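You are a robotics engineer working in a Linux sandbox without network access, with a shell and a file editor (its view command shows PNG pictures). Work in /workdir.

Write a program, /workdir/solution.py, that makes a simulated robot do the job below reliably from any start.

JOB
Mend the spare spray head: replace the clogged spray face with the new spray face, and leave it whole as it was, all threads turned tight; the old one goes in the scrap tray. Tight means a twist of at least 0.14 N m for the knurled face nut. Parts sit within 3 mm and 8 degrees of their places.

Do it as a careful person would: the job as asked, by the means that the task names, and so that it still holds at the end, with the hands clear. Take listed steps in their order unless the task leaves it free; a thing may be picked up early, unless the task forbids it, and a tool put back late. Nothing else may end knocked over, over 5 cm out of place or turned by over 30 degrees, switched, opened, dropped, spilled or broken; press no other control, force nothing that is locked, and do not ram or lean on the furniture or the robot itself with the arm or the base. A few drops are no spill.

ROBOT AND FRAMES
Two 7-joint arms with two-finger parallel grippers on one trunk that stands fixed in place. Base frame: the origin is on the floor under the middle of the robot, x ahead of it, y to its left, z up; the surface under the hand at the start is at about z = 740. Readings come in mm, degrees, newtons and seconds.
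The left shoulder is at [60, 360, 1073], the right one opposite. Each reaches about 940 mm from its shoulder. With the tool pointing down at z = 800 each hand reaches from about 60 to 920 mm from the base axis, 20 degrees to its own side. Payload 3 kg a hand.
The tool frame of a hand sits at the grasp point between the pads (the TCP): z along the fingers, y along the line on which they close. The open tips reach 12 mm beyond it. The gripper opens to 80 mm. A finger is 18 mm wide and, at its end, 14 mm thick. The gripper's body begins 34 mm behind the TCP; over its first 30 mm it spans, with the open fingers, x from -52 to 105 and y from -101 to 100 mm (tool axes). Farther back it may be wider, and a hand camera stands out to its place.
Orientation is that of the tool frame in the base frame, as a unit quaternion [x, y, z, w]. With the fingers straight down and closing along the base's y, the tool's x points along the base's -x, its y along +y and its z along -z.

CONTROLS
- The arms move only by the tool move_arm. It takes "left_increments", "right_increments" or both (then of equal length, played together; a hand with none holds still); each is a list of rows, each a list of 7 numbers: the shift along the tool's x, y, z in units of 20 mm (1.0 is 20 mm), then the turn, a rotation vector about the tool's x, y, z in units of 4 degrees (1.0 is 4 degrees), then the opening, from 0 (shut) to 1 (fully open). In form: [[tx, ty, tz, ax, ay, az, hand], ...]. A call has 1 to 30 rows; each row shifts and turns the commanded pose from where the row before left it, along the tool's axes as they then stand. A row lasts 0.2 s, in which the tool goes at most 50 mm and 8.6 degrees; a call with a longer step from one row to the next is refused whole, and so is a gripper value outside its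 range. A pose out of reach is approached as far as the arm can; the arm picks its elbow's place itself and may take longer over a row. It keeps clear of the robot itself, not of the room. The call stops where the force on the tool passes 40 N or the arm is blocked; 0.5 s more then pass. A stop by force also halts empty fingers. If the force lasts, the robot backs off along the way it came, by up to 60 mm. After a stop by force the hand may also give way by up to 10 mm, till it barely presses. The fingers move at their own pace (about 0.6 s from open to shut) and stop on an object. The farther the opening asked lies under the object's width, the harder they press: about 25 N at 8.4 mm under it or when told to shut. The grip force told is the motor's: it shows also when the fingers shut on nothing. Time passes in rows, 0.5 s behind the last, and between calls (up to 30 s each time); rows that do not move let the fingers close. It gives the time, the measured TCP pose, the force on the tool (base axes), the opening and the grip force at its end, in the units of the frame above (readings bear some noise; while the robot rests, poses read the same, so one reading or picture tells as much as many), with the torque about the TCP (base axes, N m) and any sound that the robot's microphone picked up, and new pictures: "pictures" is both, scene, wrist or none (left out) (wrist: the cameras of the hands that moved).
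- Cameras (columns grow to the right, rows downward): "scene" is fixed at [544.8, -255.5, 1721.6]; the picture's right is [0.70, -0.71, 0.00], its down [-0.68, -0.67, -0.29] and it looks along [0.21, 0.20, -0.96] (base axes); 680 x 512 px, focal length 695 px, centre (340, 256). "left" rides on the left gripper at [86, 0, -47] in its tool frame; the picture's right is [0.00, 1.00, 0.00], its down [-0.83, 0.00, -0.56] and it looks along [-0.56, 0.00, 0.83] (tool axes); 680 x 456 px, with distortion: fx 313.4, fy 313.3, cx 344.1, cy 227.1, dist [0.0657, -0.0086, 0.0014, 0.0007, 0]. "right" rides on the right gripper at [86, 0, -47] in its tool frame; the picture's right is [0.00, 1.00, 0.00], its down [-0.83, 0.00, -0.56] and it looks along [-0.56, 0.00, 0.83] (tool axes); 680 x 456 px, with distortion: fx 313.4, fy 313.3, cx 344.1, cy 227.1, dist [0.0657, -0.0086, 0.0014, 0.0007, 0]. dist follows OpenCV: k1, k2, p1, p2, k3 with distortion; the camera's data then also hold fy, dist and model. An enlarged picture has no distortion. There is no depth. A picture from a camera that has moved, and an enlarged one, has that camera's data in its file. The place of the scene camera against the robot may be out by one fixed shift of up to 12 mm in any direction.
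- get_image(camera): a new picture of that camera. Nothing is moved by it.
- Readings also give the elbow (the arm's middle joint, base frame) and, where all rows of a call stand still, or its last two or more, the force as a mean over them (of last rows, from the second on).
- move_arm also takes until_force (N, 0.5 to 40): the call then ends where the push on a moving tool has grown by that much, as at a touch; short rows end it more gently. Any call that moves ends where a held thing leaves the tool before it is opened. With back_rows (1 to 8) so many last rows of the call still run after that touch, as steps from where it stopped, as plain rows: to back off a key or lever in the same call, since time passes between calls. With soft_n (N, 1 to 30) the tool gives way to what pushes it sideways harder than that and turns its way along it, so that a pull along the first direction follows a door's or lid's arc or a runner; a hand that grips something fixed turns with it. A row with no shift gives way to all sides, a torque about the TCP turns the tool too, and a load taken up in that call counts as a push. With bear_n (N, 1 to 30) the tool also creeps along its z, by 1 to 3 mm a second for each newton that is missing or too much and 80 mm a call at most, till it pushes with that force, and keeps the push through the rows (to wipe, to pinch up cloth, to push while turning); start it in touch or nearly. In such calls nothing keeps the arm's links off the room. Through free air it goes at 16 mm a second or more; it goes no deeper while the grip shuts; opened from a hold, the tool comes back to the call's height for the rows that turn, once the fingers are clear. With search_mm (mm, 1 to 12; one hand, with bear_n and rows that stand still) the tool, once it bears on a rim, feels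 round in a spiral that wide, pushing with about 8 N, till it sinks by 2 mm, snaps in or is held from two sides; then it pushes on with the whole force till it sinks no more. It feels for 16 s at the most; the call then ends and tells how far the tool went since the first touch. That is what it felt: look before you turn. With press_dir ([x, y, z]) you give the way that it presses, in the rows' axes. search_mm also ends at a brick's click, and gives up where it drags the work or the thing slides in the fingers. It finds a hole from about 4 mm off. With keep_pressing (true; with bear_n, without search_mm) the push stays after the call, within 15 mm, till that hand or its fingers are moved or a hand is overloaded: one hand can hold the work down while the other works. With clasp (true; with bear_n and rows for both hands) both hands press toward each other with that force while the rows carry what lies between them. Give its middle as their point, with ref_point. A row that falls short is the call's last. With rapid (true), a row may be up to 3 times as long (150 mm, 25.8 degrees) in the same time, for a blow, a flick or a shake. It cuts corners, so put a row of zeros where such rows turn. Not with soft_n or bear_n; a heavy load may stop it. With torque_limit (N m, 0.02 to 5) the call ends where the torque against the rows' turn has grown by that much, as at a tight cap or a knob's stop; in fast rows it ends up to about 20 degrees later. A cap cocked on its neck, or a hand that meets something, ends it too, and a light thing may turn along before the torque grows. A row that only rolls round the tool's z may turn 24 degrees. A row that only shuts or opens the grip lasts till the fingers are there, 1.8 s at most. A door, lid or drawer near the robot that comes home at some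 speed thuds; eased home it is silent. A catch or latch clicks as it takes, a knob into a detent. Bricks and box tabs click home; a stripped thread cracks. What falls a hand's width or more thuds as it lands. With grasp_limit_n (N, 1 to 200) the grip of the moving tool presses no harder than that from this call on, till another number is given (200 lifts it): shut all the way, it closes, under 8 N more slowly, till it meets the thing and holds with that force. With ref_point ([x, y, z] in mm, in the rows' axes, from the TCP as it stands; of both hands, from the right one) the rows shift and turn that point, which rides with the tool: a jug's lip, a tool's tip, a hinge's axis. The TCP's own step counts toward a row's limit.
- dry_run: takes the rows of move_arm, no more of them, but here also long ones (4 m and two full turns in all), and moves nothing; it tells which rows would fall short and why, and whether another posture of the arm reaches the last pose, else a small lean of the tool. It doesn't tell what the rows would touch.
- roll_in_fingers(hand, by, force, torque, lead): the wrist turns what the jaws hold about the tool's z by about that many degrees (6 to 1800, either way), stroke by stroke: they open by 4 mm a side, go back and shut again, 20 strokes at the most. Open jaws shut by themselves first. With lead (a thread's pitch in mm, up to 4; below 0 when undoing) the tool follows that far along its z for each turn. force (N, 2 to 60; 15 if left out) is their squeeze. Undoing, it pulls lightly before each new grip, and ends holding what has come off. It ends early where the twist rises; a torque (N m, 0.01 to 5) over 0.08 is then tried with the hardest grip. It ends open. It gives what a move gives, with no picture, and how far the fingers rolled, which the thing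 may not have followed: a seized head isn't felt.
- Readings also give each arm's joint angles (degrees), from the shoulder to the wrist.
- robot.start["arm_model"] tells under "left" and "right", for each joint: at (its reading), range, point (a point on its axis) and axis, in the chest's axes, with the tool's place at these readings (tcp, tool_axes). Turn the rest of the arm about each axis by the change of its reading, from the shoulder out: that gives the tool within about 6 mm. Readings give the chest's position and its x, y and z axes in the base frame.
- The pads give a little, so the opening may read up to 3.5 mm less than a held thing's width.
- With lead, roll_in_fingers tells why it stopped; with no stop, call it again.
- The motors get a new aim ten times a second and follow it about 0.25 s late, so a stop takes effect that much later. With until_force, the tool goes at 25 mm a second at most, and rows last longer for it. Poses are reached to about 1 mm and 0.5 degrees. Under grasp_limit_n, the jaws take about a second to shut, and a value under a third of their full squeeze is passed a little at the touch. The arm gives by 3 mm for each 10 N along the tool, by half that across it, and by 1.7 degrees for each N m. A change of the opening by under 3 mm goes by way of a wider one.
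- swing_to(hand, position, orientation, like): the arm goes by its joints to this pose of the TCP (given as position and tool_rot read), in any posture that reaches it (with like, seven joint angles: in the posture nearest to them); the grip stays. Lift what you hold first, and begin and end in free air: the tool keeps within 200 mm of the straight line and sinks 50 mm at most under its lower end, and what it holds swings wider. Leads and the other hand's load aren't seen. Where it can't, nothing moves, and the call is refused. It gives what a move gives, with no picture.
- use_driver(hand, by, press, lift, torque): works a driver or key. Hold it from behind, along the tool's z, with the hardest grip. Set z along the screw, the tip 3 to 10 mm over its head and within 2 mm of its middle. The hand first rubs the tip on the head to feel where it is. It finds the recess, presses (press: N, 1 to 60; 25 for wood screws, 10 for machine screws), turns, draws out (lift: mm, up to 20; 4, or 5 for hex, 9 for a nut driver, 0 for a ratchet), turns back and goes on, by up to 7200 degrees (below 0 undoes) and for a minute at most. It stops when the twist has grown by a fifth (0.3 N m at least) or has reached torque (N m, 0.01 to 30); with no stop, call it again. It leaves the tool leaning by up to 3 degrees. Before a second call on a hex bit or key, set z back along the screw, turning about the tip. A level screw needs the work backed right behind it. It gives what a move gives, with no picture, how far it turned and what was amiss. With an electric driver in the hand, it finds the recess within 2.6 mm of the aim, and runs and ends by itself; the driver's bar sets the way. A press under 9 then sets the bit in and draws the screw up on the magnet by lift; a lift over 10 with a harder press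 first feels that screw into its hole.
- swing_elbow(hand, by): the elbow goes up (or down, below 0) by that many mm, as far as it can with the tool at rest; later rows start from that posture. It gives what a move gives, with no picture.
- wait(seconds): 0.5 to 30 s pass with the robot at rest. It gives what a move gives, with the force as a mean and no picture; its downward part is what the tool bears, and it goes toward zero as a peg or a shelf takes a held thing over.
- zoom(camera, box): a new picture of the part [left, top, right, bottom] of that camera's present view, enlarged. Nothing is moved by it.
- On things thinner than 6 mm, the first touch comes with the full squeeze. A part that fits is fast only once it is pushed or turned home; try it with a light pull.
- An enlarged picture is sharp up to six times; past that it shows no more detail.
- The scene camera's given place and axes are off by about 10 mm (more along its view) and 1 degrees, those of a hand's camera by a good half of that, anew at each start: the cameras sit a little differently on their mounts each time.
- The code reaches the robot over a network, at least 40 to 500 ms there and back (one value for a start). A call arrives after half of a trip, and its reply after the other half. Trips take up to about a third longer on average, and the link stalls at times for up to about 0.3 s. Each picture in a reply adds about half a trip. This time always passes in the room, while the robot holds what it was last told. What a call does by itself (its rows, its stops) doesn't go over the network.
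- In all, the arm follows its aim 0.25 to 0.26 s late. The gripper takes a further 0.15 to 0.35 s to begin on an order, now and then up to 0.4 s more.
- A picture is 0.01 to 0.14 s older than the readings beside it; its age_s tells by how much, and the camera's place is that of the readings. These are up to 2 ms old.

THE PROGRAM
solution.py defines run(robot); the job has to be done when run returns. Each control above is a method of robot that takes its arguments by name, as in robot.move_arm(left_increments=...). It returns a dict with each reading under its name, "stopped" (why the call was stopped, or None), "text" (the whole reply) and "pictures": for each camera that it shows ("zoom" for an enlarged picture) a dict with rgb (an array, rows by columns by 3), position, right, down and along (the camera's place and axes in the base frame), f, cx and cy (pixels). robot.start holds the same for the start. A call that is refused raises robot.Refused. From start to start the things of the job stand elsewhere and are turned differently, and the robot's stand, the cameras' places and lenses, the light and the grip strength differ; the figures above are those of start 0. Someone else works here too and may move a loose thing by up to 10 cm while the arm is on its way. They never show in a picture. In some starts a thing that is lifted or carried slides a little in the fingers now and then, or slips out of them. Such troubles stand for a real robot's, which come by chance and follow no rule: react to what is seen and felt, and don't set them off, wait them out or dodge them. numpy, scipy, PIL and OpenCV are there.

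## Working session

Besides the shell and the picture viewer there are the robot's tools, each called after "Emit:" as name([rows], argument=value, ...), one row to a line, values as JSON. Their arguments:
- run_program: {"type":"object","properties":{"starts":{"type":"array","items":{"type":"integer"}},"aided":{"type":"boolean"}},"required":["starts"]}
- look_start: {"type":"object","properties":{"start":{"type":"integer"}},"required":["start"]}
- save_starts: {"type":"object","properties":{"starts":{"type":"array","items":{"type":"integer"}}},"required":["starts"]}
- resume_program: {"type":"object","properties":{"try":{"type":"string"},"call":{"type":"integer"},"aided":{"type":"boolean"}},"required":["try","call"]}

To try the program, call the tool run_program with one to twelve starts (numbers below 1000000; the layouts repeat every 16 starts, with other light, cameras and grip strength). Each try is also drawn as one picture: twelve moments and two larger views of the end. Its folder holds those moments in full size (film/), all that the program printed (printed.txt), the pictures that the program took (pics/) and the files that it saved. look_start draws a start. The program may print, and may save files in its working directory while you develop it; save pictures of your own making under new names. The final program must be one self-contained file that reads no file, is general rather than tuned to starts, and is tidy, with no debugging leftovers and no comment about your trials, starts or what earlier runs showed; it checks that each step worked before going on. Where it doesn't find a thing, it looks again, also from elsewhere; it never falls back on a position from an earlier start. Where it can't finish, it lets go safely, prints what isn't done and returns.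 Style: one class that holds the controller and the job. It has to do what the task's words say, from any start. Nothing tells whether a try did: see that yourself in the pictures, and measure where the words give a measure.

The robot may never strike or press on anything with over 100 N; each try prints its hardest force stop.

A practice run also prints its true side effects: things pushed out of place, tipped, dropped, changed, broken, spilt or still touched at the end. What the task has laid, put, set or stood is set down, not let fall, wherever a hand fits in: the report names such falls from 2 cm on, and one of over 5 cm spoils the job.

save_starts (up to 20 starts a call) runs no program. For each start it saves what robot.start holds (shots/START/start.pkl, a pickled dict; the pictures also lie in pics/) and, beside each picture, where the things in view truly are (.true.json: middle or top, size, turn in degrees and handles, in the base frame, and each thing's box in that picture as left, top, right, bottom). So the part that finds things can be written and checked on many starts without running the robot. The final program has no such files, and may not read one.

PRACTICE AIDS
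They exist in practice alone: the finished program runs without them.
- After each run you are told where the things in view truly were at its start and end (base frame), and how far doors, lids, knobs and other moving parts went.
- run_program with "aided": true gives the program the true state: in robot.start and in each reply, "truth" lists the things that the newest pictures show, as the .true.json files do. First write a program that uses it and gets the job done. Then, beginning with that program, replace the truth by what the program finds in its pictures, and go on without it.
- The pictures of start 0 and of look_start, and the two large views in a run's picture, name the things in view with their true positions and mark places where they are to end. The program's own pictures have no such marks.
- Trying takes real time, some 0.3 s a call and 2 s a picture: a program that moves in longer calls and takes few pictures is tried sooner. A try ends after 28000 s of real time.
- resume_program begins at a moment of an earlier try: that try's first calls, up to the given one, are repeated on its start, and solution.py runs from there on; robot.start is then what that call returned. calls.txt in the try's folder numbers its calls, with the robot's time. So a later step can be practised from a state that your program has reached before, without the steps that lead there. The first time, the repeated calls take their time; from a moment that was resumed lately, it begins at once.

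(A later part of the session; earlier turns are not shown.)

```bash
cd /workdir && cat src/b_vision.py
```

```text
    # ------------------------------------------------------------------ pictures

    def as_view(self, picture, hand):
        """A picture without distortion, balanced so that the table is grey, with its camera's given pose."""
        rgb = picture["rgb"]
        if "dist" in picture:
            matrix = np.array([[picture["f"], 0, picture["cx"]], [0, picture["f"], picture["cy"]], [0, 0, 1]])
            maps = cv2.initUndistortRectifyMap(matrix, np.array(picture["dist"]), None, matrix, rgb.shape[1::-1],
                                               cv2.CV_32FC1)
            rgb = cv2.remap(rgb, *maps, cv2.INTER_LINEAR, borderMode=cv2.BORDER_REPLICATE)
        axes = np.array([picture["right"], picture["down"], picture["along"]]).T
        return Record(rgb=(rgb * (140 / self.grey[hand])).astype(np.float32), hand=hand, f=picture["f"],
                      open=self.opening[hand] > 70,
                      origin=np.array(picture["position"]), axes=Rotation.from_matrix(axes).as_matrix(),
                      middle=np.array([picture["cx"], picture["cy"]]))

    def camera(self, view):
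        """The camera's place and axes, corrected for the way it sits on its mount."""
        mount = self.mount[view.hand]
        return (view.origin + view.axes @ mount[:3],
                view.axes @ Rotation.from_rotvec(mount[3:], degrees=True).as_matrix())

    def project(self, view, points):
        origin, axes = self.camera(view)
        local = (points - origin) @ axes
        return view.middle + view.f * local[..., :2] / np.maximum(local[..., 2:], 1)

    def on_level(self, view, pixels, z):
        """Where the rays through these pixels meet the level plane at height z."""
        origin, axes = self.camera(view)
        rays = np.c_[(pixels - view.middle) / view.f, np.ones(len(pixels))] @ axes.T
        return origin + rays * ((z - origin[2]) / rays[:, 2])[:, None]

    def scale(self, view, point):
        """Pixels to the mm at a point."""
        origin, axes = self.camera(view)
        return view.f / max((point - origin) @ axes[:, 2], 30)

    def top_view(self, view, image, z, middle=MAP_MIDDLE, cells=MAP_CELLS, step=MAP_STEP):
        """The image laid on the level plane at z (rows along x, columns along y), and where it is seen."""
        line = (np.arange(cells) - cells // 2) * step
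        x, y = np.meshgrid(middle[0] + line, middle[1] + line, indexing="ij")
        pixels = self.project(view, np.dstack([x, y, np.full_like(x, z)])).astype(np.float32)
        seen = np.all((pixels > 2) & (pixels < np.array(image.shape[1::-1]) - 3), axis=2)
        across, down = np.moveaxis(pixels - view.middle, 2, 0) / view.f
        seen &= (down < 0.27) | (abs(across) < 0.28) if view.open else down < 0.1
        image = cv2.GaussianBlur(image, (0, 0), 0.4 * max(1, step * self.scale(view, np.r_[middle[:2], z])))
        flat = cv2.remap(image, pixels[..., 0], pixels[..., 1], cv2.INTER_LINEAR, borderMode=cv2.BORDER_REPLICATE)
        return flat, seen

    @staticmethod
    def tint(view, name):
        """How much each pixel shows a colour; from 0.5 on it counts as that colour."""
        r, g, b = cv2.split(cv2.GaussianBlur(view.rgb, (0, 0), 0.8))
        warm = (r - b) / (r + b + 25)
        warm -= np.clip(np.median(warm[::4, ::4]), -0.05, 0.05)
        amount = {
            "green": lambda: np.minimum((g - r) / (g + r + 20) / 0.36, (g - b) / (g + b + 20) * 12 + 0.5),
            "brass": lambda: warm / 0.2 * (g > 0.6 * r) * (g < 1.15 * r),
            "red": lambda: (r - g) / (r + g + 25) * 4 - 0.8,
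            "tan": lambda: warm / 0.16 * (warm < 0.3) * (g > 0.7 * r),
            "white": lambda: np.log((r + g + b + 15) / 435) / 1.2 + 0.3,
            "dark": lambda: (125 - (r + g + b) / 3) / 70 * (r < 1.5 * g),
        }[name]()
        return np.clip(amount, 0, 1).astype(np.float32)

    @staticmethod
    def brightness(view):
        return np.log(view.rgb.mean(axis=2) + 10)

    @staticmethod
    def kernel(shape, reach, yaw=0.0, step=MAP_STEP):
        """A filter from shape(u, v), with u along the yaw and v across it."""
        line = np.arange(-int(reach / step), int(reach / step) + 1) * step
        x, y = np.meshgrid(line, line, indexing="ij")
        c, s = np.cos(np.radians(yaw)), np.sin(np.radians(yaw))
        return shape(c * x + s * y, c * y - s * x).astype(np.float32)

    @staticmethod
    def mean_under(image, kernel):
        return cv2.filter2D(image, -1, kernel / kernel.sum(), borderType=cv2.BORDER_CONSTANT)

    # ------------------------------------------------------------------ finding things roughly

    def merged(self, views, feature, z):
        """The least of a feature over the views that see each place of the map."""
        flats = [self.top_view(view, feature(view), z) for view in views]
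        least = np.min([np.where(seen, flat, 2) for flat, seen in flats], axis=0)
        return least * (least < 2)

    def before_leaflet(self):
        """The part of the map on the robot's side of the leaflet's lower edge."""
        if self.leaflet is None:
            return np.ones((MAP_CELLS, MAP_CELLS), bool)
        offset = MAP - self.leaflet.at[:2]
        behind, aside = offset @ self.heading(self.leaflet.yaw)[:2], offset @ self.heading(self.leaflet.yaw + 90)[:2]
        return (behind < -4) | (abs(aside) > LEAFLET_WIDTH / 2 + 30 + behind)

    @staticmethod
    def best_turned(image, yaws, rate):
        """Turns the map by each yaw, so that its rows run along it, and gives the best place by rate(map)."""
        best = None
        for yaw in yaws:
            turn = cv2.getRotationMatrix2D((MAP_CELLS // 2,) * 2, float(yaw), 1)
            score = rate(cv2.warpAffine(image, turn, image.shape[:2], flags=cv2.INTER_LINEAR | cv2.WARP_INVERSE_MAP))
            _, most, _, cell = cv2.minMaxLoc(score)
            if best is None or most > best.score:
                column, row = turn @ (*cell, 1)
                best = Record(score=most, yaw=yaw, at=np.r_[MAP[0, 0] + MAP_STEP * np.array([row, column]), TABLE_Z])
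        return best

    def best_rectangle(self, image, size, inner, outer, least):
        """The rectangle whose inner band has most of a feature and whose outer band has least; or None.
        A band is a range of distances from the outline, below 0 inside it."""
        def band_mean(turned, band):
            boxes = [[int((side + 2 * grow) / MAP_STEP) | 1 for side in size[::-1]] for grow in band]
            low, high = (cv2.boxFilter(turned, -1, box, normalize=False, borderType=cv2.BORDER_CONSTANT)
                         for box in boxes)
            return (high - low) / float(np.prod(boxes[1]) - np.prod(boxes[0]))

        best = self.best_turned((image * self.before_leaflet()).astype(np.float32),
                                range(0, 90 if size[0] == size[1] else 180, 3),
                                lambda turned: band_mean(turned, inner) - band_mean(turned, outer))
        return best if best.score > least else None

    def find_tray(self, views):
        red = self.merged(views, lambda view: self.tint(view, "red"), TABLE_Z + 20)
        return self.best_rectangle(red, TRAY, (-40, 0), (4, 20), 0.5)

    def find_plate(self, views):
        def dark(view):
            return np.maximum(self.tint(view, "dark"), self.tint(view, "green"))
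        return self.best_rectangle(self.merged(views, dark, TABLE_Z + 10), PLATE, (-16, 0), (0, 16), 0.3)

    def edges(self, view, z):
        """Sharp changes of brightness on the map."""
        flat, seen = self.top_view(view, self.brightness(view), z)
        slope = np.hypot(cv2.Sobel(flat, -1, 1, 0), cv2.Sobel(flat, -1, 0, 1)) / 8
        return np.minimum(slope / 0.06, 1), seen

    def find_pan(self, views):
        found = [self.best_rectangle(np.multiply(*self.edges(view, TABLE_Z + 12)), PAN, (-6, 2), (-40, -20), 0.45)
                 for view in views]
        return max(filter(None, found), key=lambda pan: pan.score, default=None)

    def unlike_table(self, views):
        """Where the map is dark or coloured in every view."""
        def unlike(view):
            rgb = cv2.GaussianBlur(view.rgb, (0, 0), 1)
            return ((np.ptp(rgb, axis=2) > 0.22 * rgb.max(axis=2)) | (rgb.mean(axis=2) < 85)).astype(np.float32)
        return self.merged(views, unlike, TABLE_Z) > 0.5

    def find_leaflet(self, views):
        """The leaflet's lower edge: the nearest long step from table to paper. Its yaw points behind it."""
        def rate(turned):
            step = cv2.blur(turned, (int(LEAFLET_WIDTH / MAP_STEP), 1), borderType=cv2.BORDER_CONSTANT)
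            return np.where(step > 0.5, step + 3 - MAP[..., 0] / 800, 0).astype(np.float32)

        unlike = cv2.dilate(self.unlike_table(views).astype(np.uint8), np.ones((11, 1), np.uint8))
        after_table, steps = np.roll(unlike, 10, axis=0) == 0, []
        for view in views:
            flat, seen = self.top_view(view, self.brightness(view), TABLE_Z)
            paper = cv2.dilate(flat, np.ones((9, 1), np.uint8))
            step = np.minimum(np.roll(flat, -2, axis=0) - np.roll(flat, 2, axis=0),
                              np.roll(paper, -5, axis=0) - np.roll(paper, 7, axis=0))
            steps.append(np.clip(step / 0.15, 0, 1) * (seen & np.roll(seen, 8, axis=0) & after_table))
        best = self.best_turned(np.max(steps, axis=0), np.arange(-36, 37, 1.5), rate)
        return best if best.score > 0 else None

    def find_rough(self, views):
        """Where the map is not known to be plain table."""
        smooth = np.any([seen & (cv2.blur(edges, (5, 5)) < 0.6)
                         for edges, seen in (self.edges(view, TABLE_Z) for view in views)], axis=0)
        rough = ~smooth | self.unlike_table(views) | ~self.before_leaflet()
        return cv2.morphologyEx(rough.astype(np.uint8), cv2.MORPH_OPEN, np.ones((5, 5), np.uint8)) > 0

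    def likely_places(self, part, views, count=4):
        """Places on the table where something has the part's colour and size, the likeliest first."""
        z = TABLE_Z + (2 * part.half if part.tint in ("white", "tan") else part.half)
        radius = np.hypot(part.radius, part.half / 2)
        distance = self.kernel(np.hypot, radius + 12)
        around = self.kernel(lambda u, v: np.arctan2(u, v), radius + 12)
        score = np.full((MAP_CELLS, MAP_CELLS), -1, np.float32)
        for view in views:
            flat, seen = self.top_view(view, self.tint(view, part.tint), z)
            contrasts = []
            for middle in np.arange(0, 2 * np.pi, np.pi / 3):
                sector = np.cos(around - middle) > 0.85
                inside = sector & (distance > 0.35 * radius) & (distance < radius - 2)
                outside = sector & (distance > radius + 2) & (distance < radius + 12)
                contrasts.append(self.mean_under(flat, inside.astype(np.float32))
                                 - self.mean_under(flat, outside.astype(np.float32)))
            score = np.maximum(score, np.sort(contrasts, axis=0)[:3].mean(axis=0) * seen)
        score[~self.before_leaflet()] = -1
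        places = []
        while len(places) < count and score.max() > 0.03:
            place = MAP[np.unravel_index(score.argmax(), score.shape)]
            places.append(np.r_[place, TABLE_Z + part.half])
            score[norm(MAP - place, axis=2) < 45] = -1
        return places

    # ------------------------------------------------------------------ measuring things finely

    def dark_dots(self, view, near):
        """The middles of the dark dots that are as large as a face's holes would be at a place."""
        scale = self.scale(view, near)
        grey = cv2.GaussianBlur(view.rgb.mean(axis=2), (0, 0), 0.2 * scale)
        size = int(3.6 * scale) | 1
        filled = cv2.morphologyEx(grey, cv2.MORPH_CLOSE, cv2.getStructuringElement(cv2.MORPH_ELLIPSE, (size, size)))
        depth = (filled - grey) / (filled + 10)
        deepest = cv2.dilate(depth, np.ones((size // 2 | 1,) * 2, np.uint8))
        _, _, stats, middles = cv2.connectedComponentsWithStats((depth > np.maximum(0.07, deepest / 2)).astype(np.uint8))
        area, box = stats[:, 4] / scale ** 2, stats[:, 2:4] / scale
        return middles[(area > 0.8) & (area < 6) & (box.max(axis=1) < 3.4) & (area > 0.5 * box.prod(axis=1))]

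    @staticmethod
    def hole_places(pose):
        return pose[:3] + Rotation.from_rotvec(pose[3:]).apply(HOLES)

    def read_holes(self, view, near):
        """The pose of a face's top from its holes, which stand in pairs on twelve spokes; or None."""
        dots = self.dark_dots(view, near)
        flat = self.on_level(view, dots, near[2])
        gaps = norm(flat[:, None] - flat, axis=2)
        inner, outer = np.nonzero((gaps > 2.3) & (gaps < 5.6))
        hubs = flat[inner] - 3.4 * (flat[outer] - flat[inner])
        scale, found = self.scale(view, near), []
        free = np.ones(len(hubs), bool)
        while free.sum() >= 4 and len(found) < 3:
            close = (norm(hubs[:, None] - hubs, axis=2) < 2.5) & free & free[:, None]
            pairs = close[close.sum(axis=1).argmax()]
            if pairs.sum() < 4:
                break
            free &= ~pairs
            hub = hubs[pairs].mean(axis=0)
            spokes = np.arctan2(*(flat[outer[pairs]] - hub)[:, 1::-1].T)
            phase = np.angle(np.exp(12j * spokes).sum()) / 12
            index = np.round((spokes - phase) / np.radians(30)).astype(int) % 12
            index, pixels = np.r_[index, index + 12], dots[np.r_[inner[pairs], outer[pairs]]]
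            pose = np.r_[hub, 0, 0, phase]
            for _ in range(2):
                pose = least_squares(lambda x: (self.project(view, self.hole_places(x)[index]) - pixels).ravel() / scale,
                                     pose, loss="cauchy", f_scale=0.15, x_scale="jac").x
                misses = norm(self.project(view, self.hole_places(pose))[:, None] - dots, axis=2) / scale
                index = np.nonzero(misses.min(axis=1) < 0.35)[0]
                pixels = dots[misses.argmin(axis=1)[index]]
                if len(index) < 10:
                    break
            else:
                found.append(Record(at=pose[:3], axis=Rotation.from_rotvec(pose[3:]).apply(UP), pose=pose,
                                    index=index, pixels=pixels, view=view))
                found[-1].tint = self.face_tint(found[-1])
        return min(found, key=lambda face: norm(face.at - near), default=None)

    def sample(self, view, image, points):
        pixels = self.project(view, points).astype(np.float32)[None]
        return cv2.remap(image, pixels[..., 0], pixels[..., 1], cv2.INTER_LINEAR, borderMode=cv2.BORDER_REPLICATE)[0]

    def face_tint(self, face):
        """A new face has black holes in white; a clogged one has pale holes in tan."""
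        holes = self.hole_places(face.pose)[face.index]
        between = face.at + Rotation.from_rotvec(face.axis * np.radians(15)).apply(holes - face.at)
        grey = face.view.rgb.mean(axis=2)
        contrast = np.median(self.sample(face.view, grey, holes) / (self.sample(face.view, grey, between) + 1))
        return "white" if contrast < 0.45 else "tan"

    def read_gasket(self, view, near):
        """The bare head's place from its black gasket, as the top of a seated face; or None."""
        step, cells = 0.25, 320
        flat, _ = self.top_view(view, view.rgb.mean(axis=2), near[2] + GASKET, near, cells, step)
        radius = self.kernel(np.hypot, 24, step=step)
        gasket = (radius > 17.6) & (radius < 22.4)
        beside = (radius > 15.5) & (radius < 23.8) & ~gasket
        weights = (gasket / gasket.sum() - beside / beside.sum()).astype(np.float32)
        score = cv2.filter2D(np.clip((115 - flat) / 45, 0, 1), -1, weights, borderType=cv2.BORDER_CONSTANT)
        cell = np.array(np.unravel_index(score.argmax(), score.shape))
        return near + np.r_[(cell - cells // 2) * step, 0] if score.max() > 0.45 else None

    def outline(self, view, part, at, axis):
        return cv2.convexHull(self.project(view, self.circles(part.profile, at, axis)).astype(np.float32))[:, 0]

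    def border(self, view, part, near, within=None):
        """Points on the border of the patch of the part's colour that lies nearest to a place; or None."""
        scale = self.scale(view, near)
        mask = (self.tint(view, part.tint) > 0.5).astype(np.uint8)
        if within is not None:
            gate = cv2.fillConvexPoly(np.zeros_like(mask), np.round(self.outline(view, part, near, part.axis)).astype(np.int32), 1)
            mask &= cv2.distanceTransform(1 - gate, cv2.DIST_L2, 3) < within * scale
        mask = cv2.morphologyEx(mask, cv2.MORPH_OPEN, np.ones((int(1.5 * scale) | 1,) * 2, np.uint8))
        patches = [patch[:, 0] for patch in cv2.findContours(mask, cv2.RETR_EXTERNAL, cv2.CHAIN_APPROX_NONE)[0]
                   if cv2.contourArea(patch) > 1.5 * part.radius * part.half * scale ** 2]
        if not patches:
            return None
        points = min(patches, key=lambda patch: norm(patch.mean(axis=0) - self.project(view, near)))
        points = points[np.all((points > 1) & (points < np.array(mask.shape[::-1]) - 2), axis=1)]
        return points[::max(1, len(points) // 120)].astype(float) if len(points) > 40 else None

    def outline_misses(self, view, border, part, at, axis):
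        """How far, in mm, each point of a border lies outside the part's outline."""
        corners = self.outline(view, part, at, axis).astype(float)
        sides = np.roll(corners, -1, axis=0) - corners
        normals = sides[:, ::-1] * [1, -1] / norm(sides, axis=1)[:, None]
        return ((border @ normals.T - (corners * normals).sum(axis=1)).max(axis=1) + 0.5) / self.scale(view, at)

    def fit_outline(self, part, borders, at, frame, freedom):
        """The pose whose outline fits the (view, border) pairs, from a guess whose axis is the frame's z.
        freedom: how far it may be off along the frame's axes, and about its x and y."""
        def pose(x):
            return at + frame.apply(x[:3]), (frame * Rotation.from_rotvec([x[3], x[4], 0], degrees=True)).apply(UP)

        def misses(x):
            return np.concatenate([self.outline_misses(view, border, part, *pose(x)) for view, border in borders]) - x[5]

        def residuals(x, blur):
            miss = misses(x - 100) / blur
            return np.r_[np.sign(miss) * np.sqrt(np.log1p(miss ** 2)), 3 * (x - 100) / np.r_[freedom, 0.1]]

        x = np.zeros(6)
        for blur in (2.0, 0.25):
            x = least_squares(residuals, x + 100, args=(blur,), diff_step=5e-4, max_nfev=25).x - 100
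        place, direction = pose(x)
        return Record(at=place, axis=direction, fit=np.mean(abs(misses(x)) < 0.6))
```

```bash
cd /workdir && cat src/c_motion.py src/d_look.py
```

```text
    # ------------------------------------------------------------------ reach and room

    @staticmethod
    def from_shoulder(hand, point):
        return point - SHOULDER * [1, SIDE[hand], 1]

    def bearing(self, hand, point):
        x, y, _ = self.from_shoulder(hand, point)
        return np.degrees(np.arctan2(y, x))

    def attitude(self, point, wrist, lean=0.0):
        """The tool's orientation at a point, by the last joint's angle and the lean of its tip outward."""
        bearing = self.bearing(self.hand, point)
        return (Rotation.from_rotvec(self.heading(bearing - 90) * lean, degrees=True)
                * self.spin(bearing + SIDE[self.hand] * wrist) * DOWN)

    def lean_and_yaw(self, turn):
        lean = self.turn_onto(-UP, turn.apply(UP))
        return lean.as_rotvec(degrees=True), (lean.inv() * turn * DOWN.inv()).as_rotvec(degrees=True)[2]

    def wrist_angle(self, hand, position, turn):
        """About where the last joint stands at a pose."""
        angle = SIDE[hand] * (self.lean_and_yaw(turn)[1] - self.bearing(hand, position))
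        return (angle - WRIST_MIDDLE + 180) % 360 - 180 + WRIST_MIDDLE

    def wrist_place(self, hand, position, turn):
        along = turn.apply(UP)
        outward = np.cross(np.cross(along, self.from_shoulder(hand, position - WRIST_BACK * along)), along)
        return position - WRIST_BACK * along - WRIST_ASIDE * outward / norm(outward)

    def reaches(self, hand, position, turn):
        stretch = norm(self.from_shoulder(hand, self.wrist_place(hand, position, turn)))
        return 250 < stretch < WRIST_REACH and abs(self.wrist_angle(hand, position, turn) - WRIST_MIDDLE) < WRIST_SPAN

    def hand_points(self, hand, position, turn, opening):
        """Points on the fingers, the gripper's body, the wrist and the load at a pose."""
        finger = [(0, FINGER_TIP), (7, FINGER_TIP), (14, FINGER_TIP), (0, 0), (16, 0), (20, -12), (28, -24)]
        fingers = [(x, side * (opening / 2 + y), z) for x, side, (y, z) in product((-9, 0, 9), (-1, 1), finger)]
        points = [position + turn.apply(np.r_[fingers, GRIPPER_BODY]),
                  self.circles([(-55, 30), (-35, 65)], self.wrist_place(hand, position, turn), UP, 10)]
        if self.load:
            points.append(self.circles(self.load.part.profile[[0, -1]], position + turn.apply(self.load.offset),
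                                       turn.apply(self.load.axis), 16))
        return np.concatenate(points)

    def obstacles(self, skip=None):
        """What stands on the table, as rounded boxes: rows of x, y, yaw, half length, half width, radius, top."""
        boxes = []

        def add(origin, yaw, along, across, height, radius=0):
            middle = origin + np.mean(along) * self.heading(yaw) + np.mean(across) * self.heading(yaw + 90)
            boxes.append([*middle[:2], yaw, np.ptp(along) / 2, np.ptp(across) / 2, radius, TABLE_Z + height])

        if self.plate:
            add(self.head, self.plate.yaw, (-50, 130), (-55, 55), 12)
            add(self.head, self.plate.yaw, (0, 130), (-46, -20), 45)
            add(self.head, self.plate.yaw, (0, 125), (-18, 18), 60)
            add(self.head, self.plate.yaw, (58, 88), (-29, 29), 68)
            add(self.head, 0, (0, 0), (0, 0), 111 if self.nut.on_head else 102, 30)
        for dish, (length, width), height in ((self.tray, TRAY, 32), (self.pan, PAN, 14)):
            for side in (-1, 1) if dish else ():
                add(dish.at, dish.yaw, side * (length / 2 - np.array([0, 6])), (-width / 2, width / 2), height)
                add(dish.at, dish.yaw, (-length / 2, length / 2), side * (width / 2 - np.array([0, 6])), height)
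        for height in range(0, 270, 30) if self.leaflet else ():
            add(self.leaflet.at, self.leaflet.yaw, (0.73 * height, 220), (-LEAFLET_WIDTH / 2 - 15, LEAFLET_WIDTH / 2 + 15),
                height + 30)
        for part in self.parts:
            if part is not skip and not part.on_head and part.at is not None and not self.holds(part):
                add(part.at, 0, (0, 0), (0, 0), part.at[2] + self.depth(part, part.axis) - TABLE_Z, part.radius + 2)
        return np.array(boxes).reshape(-1, 7)

    @staticmethod
    def depth(part, axis):
        """How far a part reaches below its middle."""
        return part.half * abs(axis[2]) + part.radius * norm(axis[:2])

    @staticmethod
    def gaps(points, boxes):
        """The level distance of each point from each box."""
        offset = (points[:, 0, None] - boxes[:, 0] + 1j * (points[:, 1, None] - boxes[:, 1]))
        offset *= np.exp(-1j * np.radians(boxes[:, 2]))
        along, across = abs(offset.real) - boxes[:, 3], abs(offset.imag) - boxes[:, 4]
        outside = np.hypot(np.maximum(along, 0), np.maximum(across, 0))
        return outside + np.minimum(np.maximum(along, across), 0) - boxes[:, 5]

    def clearance(self, points, boxes):
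        return np.maximum(self.gaps(points, boxes), points[:, 2, None] - boxes[:, 6]).min(initial=100)

    def within(self, thing, size, point, margin=0):
        """Whether a point lies over a rectangle, by a margin."""
        if thing is None:
            return False
        return bool(np.all(abs(self.spin(-thing.yaw).apply(point - thing.at)[:2]) < np.array(size) / 2 - margin))

    def floor_at(self, point):
        """The height of what a thing lies on at a point."""
        if self.within(self.plate, PLATE, point):
            return TABLE_Z + 12
        return TABLE_Z + 4 * (self.within(self.tray, TRAY, point) or self.within(self.pan, PAN, point))

    # ------------------------------------------------------------------ moving

    def reading(self, name):
        return self.state[f"{self.hand}_{name}"]

    def pose(self):
        return np.array(self.reading("position")), Rotation.from_quat(self.reading("tool_rot"))

    def holds(self, part):
        return self.load is not None and self.load.part is part

    def play(self, rows, **options):
        """Plays rows of mm and degrees in the tool frame, and tells whether they were stopped."""
        rows = [[*map(float, row / [20, 20, 20, 4, 4, 4]), self.opening[self.hand] / 80] for row in rows]
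        for first in range(0, len(rows), 30):
            self.state = self.robot.move_arm(**{f"{self.hand}_increments": rows[first:first + 30]}, pictures="none",
                                             grasp_limit_n=SQUEEZE, **options)
            self.heard += str(self.state.get("heard", ""))
            self.check_load()
            if self.state["stopped"]:
                return True
        return False

    def check_load(self):
        """Notes where the load is, and raises LookupError if it has left the fingers."""
        if self.load:
            part, (position, turn) = self.load.part, self.pose()
            part.at, part.axis = position + turn.apply(self.load.offset), turn.apply(self.load.axis)
            if self.reading("opening") < 0.7 * 2 * part.radius:
                self.load = None
                raise LookupError(f"the {part.name} has left the fingers")

    def follow(self, poses, step=40.0, hold=0, **options):
        """Goes through (position, turn) pairs in straight lines."""
        rows, (here, turn) = [], self.pose()
        for there, next_turn in poses:
            twist = (turn.inv() * next_turn).as_rotvec(degrees=True)
            count = int(max(1, np.ceil(norm(there - here) / step), np.ceil(norm(twist) / 8)))
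            for done in range(count):
                axes = turn * Rotation.from_rotvec(twist * done / count, degrees=True)
                rows.append(np.r_[axes.inv().apply(there - here), twist] / count)
            here, turn = there, next_turn
        return self.play(rows + [np.zeros(6)] * hold, **options)

    def rise(self, height, step=20.0, **options):
        position, turn = self.pose()
        return self.follow([(position + height * UP, turn)], step, **options)

    def settle(self, position, turn, tolerance=0.8):
        """Corrects the pose until it is within the tolerance or no longer improves."""
        for _ in range(6):
            here = self.pose()[0]
            if norm(position - here) < tolerance or self.follow([(here + 0.75 * (position - here), turn)], 10):
                return

    def roll(self, angle, lead=PITCH, step=24.0, hold=0, **options):
        count = int(max(1, np.ceil(abs(angle) / step)))
        return self.play([np.array([0, 0, lead * angle / 360, 0, 0, angle]) / count] * count + [np.zeros(6)] * hold,
                         **options)

    def set_grip(self, opening):
        if opening:
            self.load = None
        self.opening[self.hand] = opening
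        self.play([np.zeros(6)])

    def press(self, force, rows=8, **options):
        """Bears straight down with a force."""
        down = self.pose()[1].inv().apply(-UP)
        self.play([np.zeros(6)] * rows, bear_n=force, press_dir=down.tolist(), **options)

    def travel(self, target, turn):
        """Goes to a pose over what stands on the table, and carries a load no higher than it must."""
        hand, (start, start_turn), boxes = self.hand, self.pose(), self.obstacles()
        (first_lean, first_yaw), (lean, yaw) = self.lean_and_yaw(start_turn), self.lean_and_yaw(turn)
        swing = (SIDE[hand] * (self.wrist_angle(hand, target, turn) - self.reading("joint angles")[6])
                 + self.bearing(hand, target) - self.bearing(hand, start))
        yaw += 360 * round((first_yaw + swing - yaw) / 360)
        way = norm((target - start)[:2])
        count = int(max(1, np.ceil(way / 30), np.ceil((abs(yaw - first_yaw) + norm(lean - first_lean)) / 7.9)))
        path = [(start + share * (target - start),
                 Rotation.from_rotvec(first_lean + share * (lean - first_lean), degrees=True)
                 * self.spin(first_yaw + share * (yaw - first_yaw)) * DOWN) for share in np.linspace(0, 1, count + 1)]
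        heights = []
        for position, axes in path:
            points = self.hand_points(hand, position, axes, self.reading("opening") if self.load else 80)
            floor = np.where(self.gaps(points, boxes) < 18, boxes[:, 6] + 10, 0).max(axis=1, initial=0)
            floor = np.maximum(floor, TABLE_Z + (40 if self.load or way < 60 else 125))
            heights.append(position[2] + max(0, (floor - points[:, 2]).max()))
        if count > 1:
            heights = [max(heights[max(0, i - 1):i + 2]) for i in range(count + 1)]
            path = [(np.r_[position[:2], height], axes) for (position, axes), height in zip(path, heights)]
        path = [pose for pose in [*path, (target, turn)] if norm(pose[0] - start) > 1 or pose[1] is not path[0][1]]
        if self.follow(path, 32 if self.load else 45):
            self.rise(40)
            raise LookupError("something is in the hand's way")
        if norm(self.pose()[0] - target) > 15:
            raise LookupError("the hand does not get to its place")

    def switch(self, hand):
        """Goes on with that hand, and takes the other out of its way."""
        if hand != self.hand:
            self.rest()
            self.hand = hand

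    def rest(self):
        self.opening[self.hand] = 80
        self.travel(REST * [1, SIDE[self.hand], 1], DOWN)

    # ------------------------------------------------------------------ looking

    def look(self, point=None, size=45):
        """A view from the hand's camera: the whole, or enlarged to size mm around a point."""
        if point is None:
            return self.as_view(self.robot.get_image(camera=self.hand)["pictures"][self.hand], self.hand)
        (position, turn), lens = self.pose(), self.lens[self.hand]
        local = (turn.inv().apply(point - position) - CAMERA_AT) @ CAMERA_AXES - self.mount[self.hand][:3]
        ray = local[:2] / local[2]
        pixel = np.array([lens["cx"], lens["cy"]]) + lens["f"] * ray * (1 + lens["dist"][0] * ray @ ray)
        whole = np.array(lens["rgb"].shape[1::-1])
        half = whole * np.clip(size * lens["f"] / local[2] / whole[1], 0.084, 0.49)
        pixel = np.clip(pixel, half, whole - half)
        box = [int(edge) for edge in (*(pixel - half), *(pixel + half))]
        return self.as_view(self.robot.zoom(camera=self.hand, box=box)["pictures"]["zoom"], self.hand)

    def hover(self, point, distance, wrist=None, aside=0.0):
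        """Points the open hand at a place from a distance, leaning no more than its reach asks for."""
        if wrist is None:
            wrist = np.clip(self.wrist_angle(self.hand, *self.pose()), WRIST_MIDDLE - 120, WRIST_MIDDLE + 120)
        self.opening[self.hand], boxes = 80, self.obstacles()
        for farther, lean in product((0, 40, 80, 160), (0, 10, 20, 30, 40)):
            turn = self.attitude(point, wrist, lean)
            position = point + turn.apply([0, aside, -distance - farther])
            if (self.reaches(self.hand, position, turn)
                    and self.clearance(self.hand_points(self.hand, position, turn, 80), boxes) > 15):
                return self.travel(position, turn)
        raise LookupError("a place is too far off to look at")

    def nearest_hand(self, point):
        return min(HANDS, key=lambda hand: norm(self.from_shoulder(hand, point)))

    def survey(self, attempt):
        """Views of the whole table, from other places at each attempt."""
        views = []
        for hand in sorted(HANDS, key=lambda hand: hand != self.hand):
            self.switch(hand)
            self.opening[hand] = 80
            self.travel(VANTAGES[attempt % len(VANTAGES)] * [1, SIDE[hand], 1], DOWN)
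            views.append(self.look())
        return views

    def map_table(self, views):
        self.leaflet = self.find_leaflet(views) or self.leaflet
        self.tray = self.find_tray(views) or self.tray
        self.pan = self.find_pan(views) or self.pan
        self.rough = self.find_rough(views)

    def set_head(self, at):
        self.head, self.head_lost = at, False
        self.plate.at = np.r_[at[:2], TABLE_Z] + HEAD_ON_PLATE * self.heading(self.plate.yaw)
        for part in self.parts:
            if part.on_head:
                part.at, part.axis = at + part.seat * UP, UP

    def read_head(self, near):
        """The head's place by the face on it, or by its gasket where it is bare; None if it is not seen."""
        view = self.look(near, 45)
        if not (self.old.on_head or self.new.on_head):
            return self.read_gasket(view, near)
        face = self.read_holes(view, near)
        return np.r_[face.at[:2], near[2]] if face and abs(face.at[2] - near[2]) < 15 else None

    def find_head(self):
        """Finds the valve's plate, and the head at one of its ends. Gives the views of the table."""
        for attempt in range(len(VANTAGES)):
            views = self.survey(attempt)
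            self.leaflet = self.leaflet or self.find_leaflet(views)
            plate = self.find_plate(views)
            if plate is None:
                continue
            middle = np.r_[plate.at[:2], FACE_TOP_Z]
            self.switch(self.nearest_hand(middle))
            self.hover(middle, 100, 0)
            for end in (-1, 1):
                head = self.read_head(middle + end * HEAD_ON_PLATE * self.heading(plate.yaw))
                if head is not None:
                    plate.yaw += 180 * ((head - middle) @ self.heading(plate.yaw) > 0)
                    self.plate = plate
                    self.set_head(head)
                    return views
        raise RuntimeError("the spray head is not found")

    def measure_head(self):
        """Measures the head again from where the hand is."""
        head = self.read_head(self.head)
        if head is None:
            self.head_lost = True
            raise LookupError("the spray head is not where it was")
        self.set_head(head)

    def calibrate(self):
        """Solves how the hand's camera sits on its mount, from the old face's holes seen from several sides."""
        hand, faces = self.hand, []
        for distance, wrist, aside in ((70, 30, 0), (140, -30, 70), (140, -100, -70), (70, -150, 0)):
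            self.hover(self.head, distance, wrist, aside)
            face = self.read_holes(self.look(self.head, 42), self.head)
            if face and norm(face.at - self.head) < 30:
                faces.append(face)
        if len(faces) < 3:
            self.head_lost = True
            raise LookupError("the spray head is not where it was")

        def misses(x):
            self.mount[hand], rows = x[:6], []
            for face in faces:
                phase = x[8] + np.pi / 6 * round((face.pose[5] - x[8]) / (np.pi / 6))
                holes = self.hole_places(np.r_[x[6:8], FACE_TOP_Z, 0, 0, phase])[face.index]
                rows.append((self.project(face.view, holes) - face.pixels) / self.scale(face.view, self.head))
            return np.r_[np.concatenate(rows).ravel(), 0.1 * x[:6] / [6, 6, 6, 0.6, 0.6, 0.6]]

        x = least_squares(misses, np.r_[np.zeros(6), self.head[:2], faces[0].pose[5]], x_scale="jac").x
        if np.std(misses(x)) > 0.3:
            self.mount[hand] = np.zeros(6)
            raise LookupError("the views of the spray head do not agree")
        self.set_head(np.r_[x[6:8], FACE_TOP_Z])

    def read_part(self, part, near):
        """Measures a loose part near a place from where the hand is; tells whether it is there."""
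        near = np.r_[near[:2], self.floor_at(near) + part.half]
        view = self.look(near, part.radius + 28)
        if part in (self.old, self.new):
            face = self.read_holes(view, near + part.half * UP)
            if face is None or face.tint != part.tint:
                return False
            part.at, part.axis = face.at - part.half * face.axis, UP
            return True
        border = self.border(view, part, near)
        if border is None:
            return False
        near = self.on_level(view, border.mean(axis=0)[None], near[2])[0]
        fit = self.fit_outline(part, [(view, border)], near, Rotation.identity(), [20, 20, 0.05, 0.2, 0.2])
        if fit.fit < 0.7:
            return False
        part.at, part.axis = fit.at, UP
        return True

    def locate(self, part):
        """Looks for a loose part where it was last, then all over the table."""
        def seen_at(place):
            place = np.r_[place[:2], TABLE_Z + part.half]
            if not self.reaches(self.hand, place + 100 * UP, self.attitude(place, 0, 20)):
                self.switch(self.nearest_hand(place))
            self.hover(place, 130)
            return self.read_part(part, place)

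        if part.at is not None and seen_at(part.at):
            return
        if part.at is not None and any(map(seen_at, self.likely_places(part, [self.look()], 2))):
            return
        for attempt in range(len(VANTAGES)):
            views = self.survey(attempt)
            self.map_table(views)
            if any(map(seen_at, self.likely_places(part, views))):
                return
        raise RuntimeError(f"the {part.name} is not found")

    def measure_load(self):
        """Looks whether the load has slid in the fingers, and notes how it lies now."""
        part, (position, turn) = self.load.part, self.pose()
        view = self.look(part.at, part.radius + 16)
        if part in (self.old, self.new):
            face = self.read_holes(view, part.at + part.half * part.axis)
            found = face and Record(at=face.at - part.half * face.axis, axis=face.axis, fit=1)
        else:
            border = self.border(view, part, part.at, within=10)
            found = border is not None and self.fit_outline(part, [(view, border)], part.at, turn * DOWN,
                                                            [3, 0.3, 3, 0.5, 8])
            if found and norm(found.at - part.at) < 1.6 and self.angle_between(found.axis, part.axis) < 5:
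                return
        if not found or found.fit < 0.5:
            raise LookupError(f"the {part.name} lies askew in the fingers")
        self.load.offset, self.load.axis = turn.inv().apply(found.at - position), turn.inv().apply(found.axis)
        self.check_load()
```

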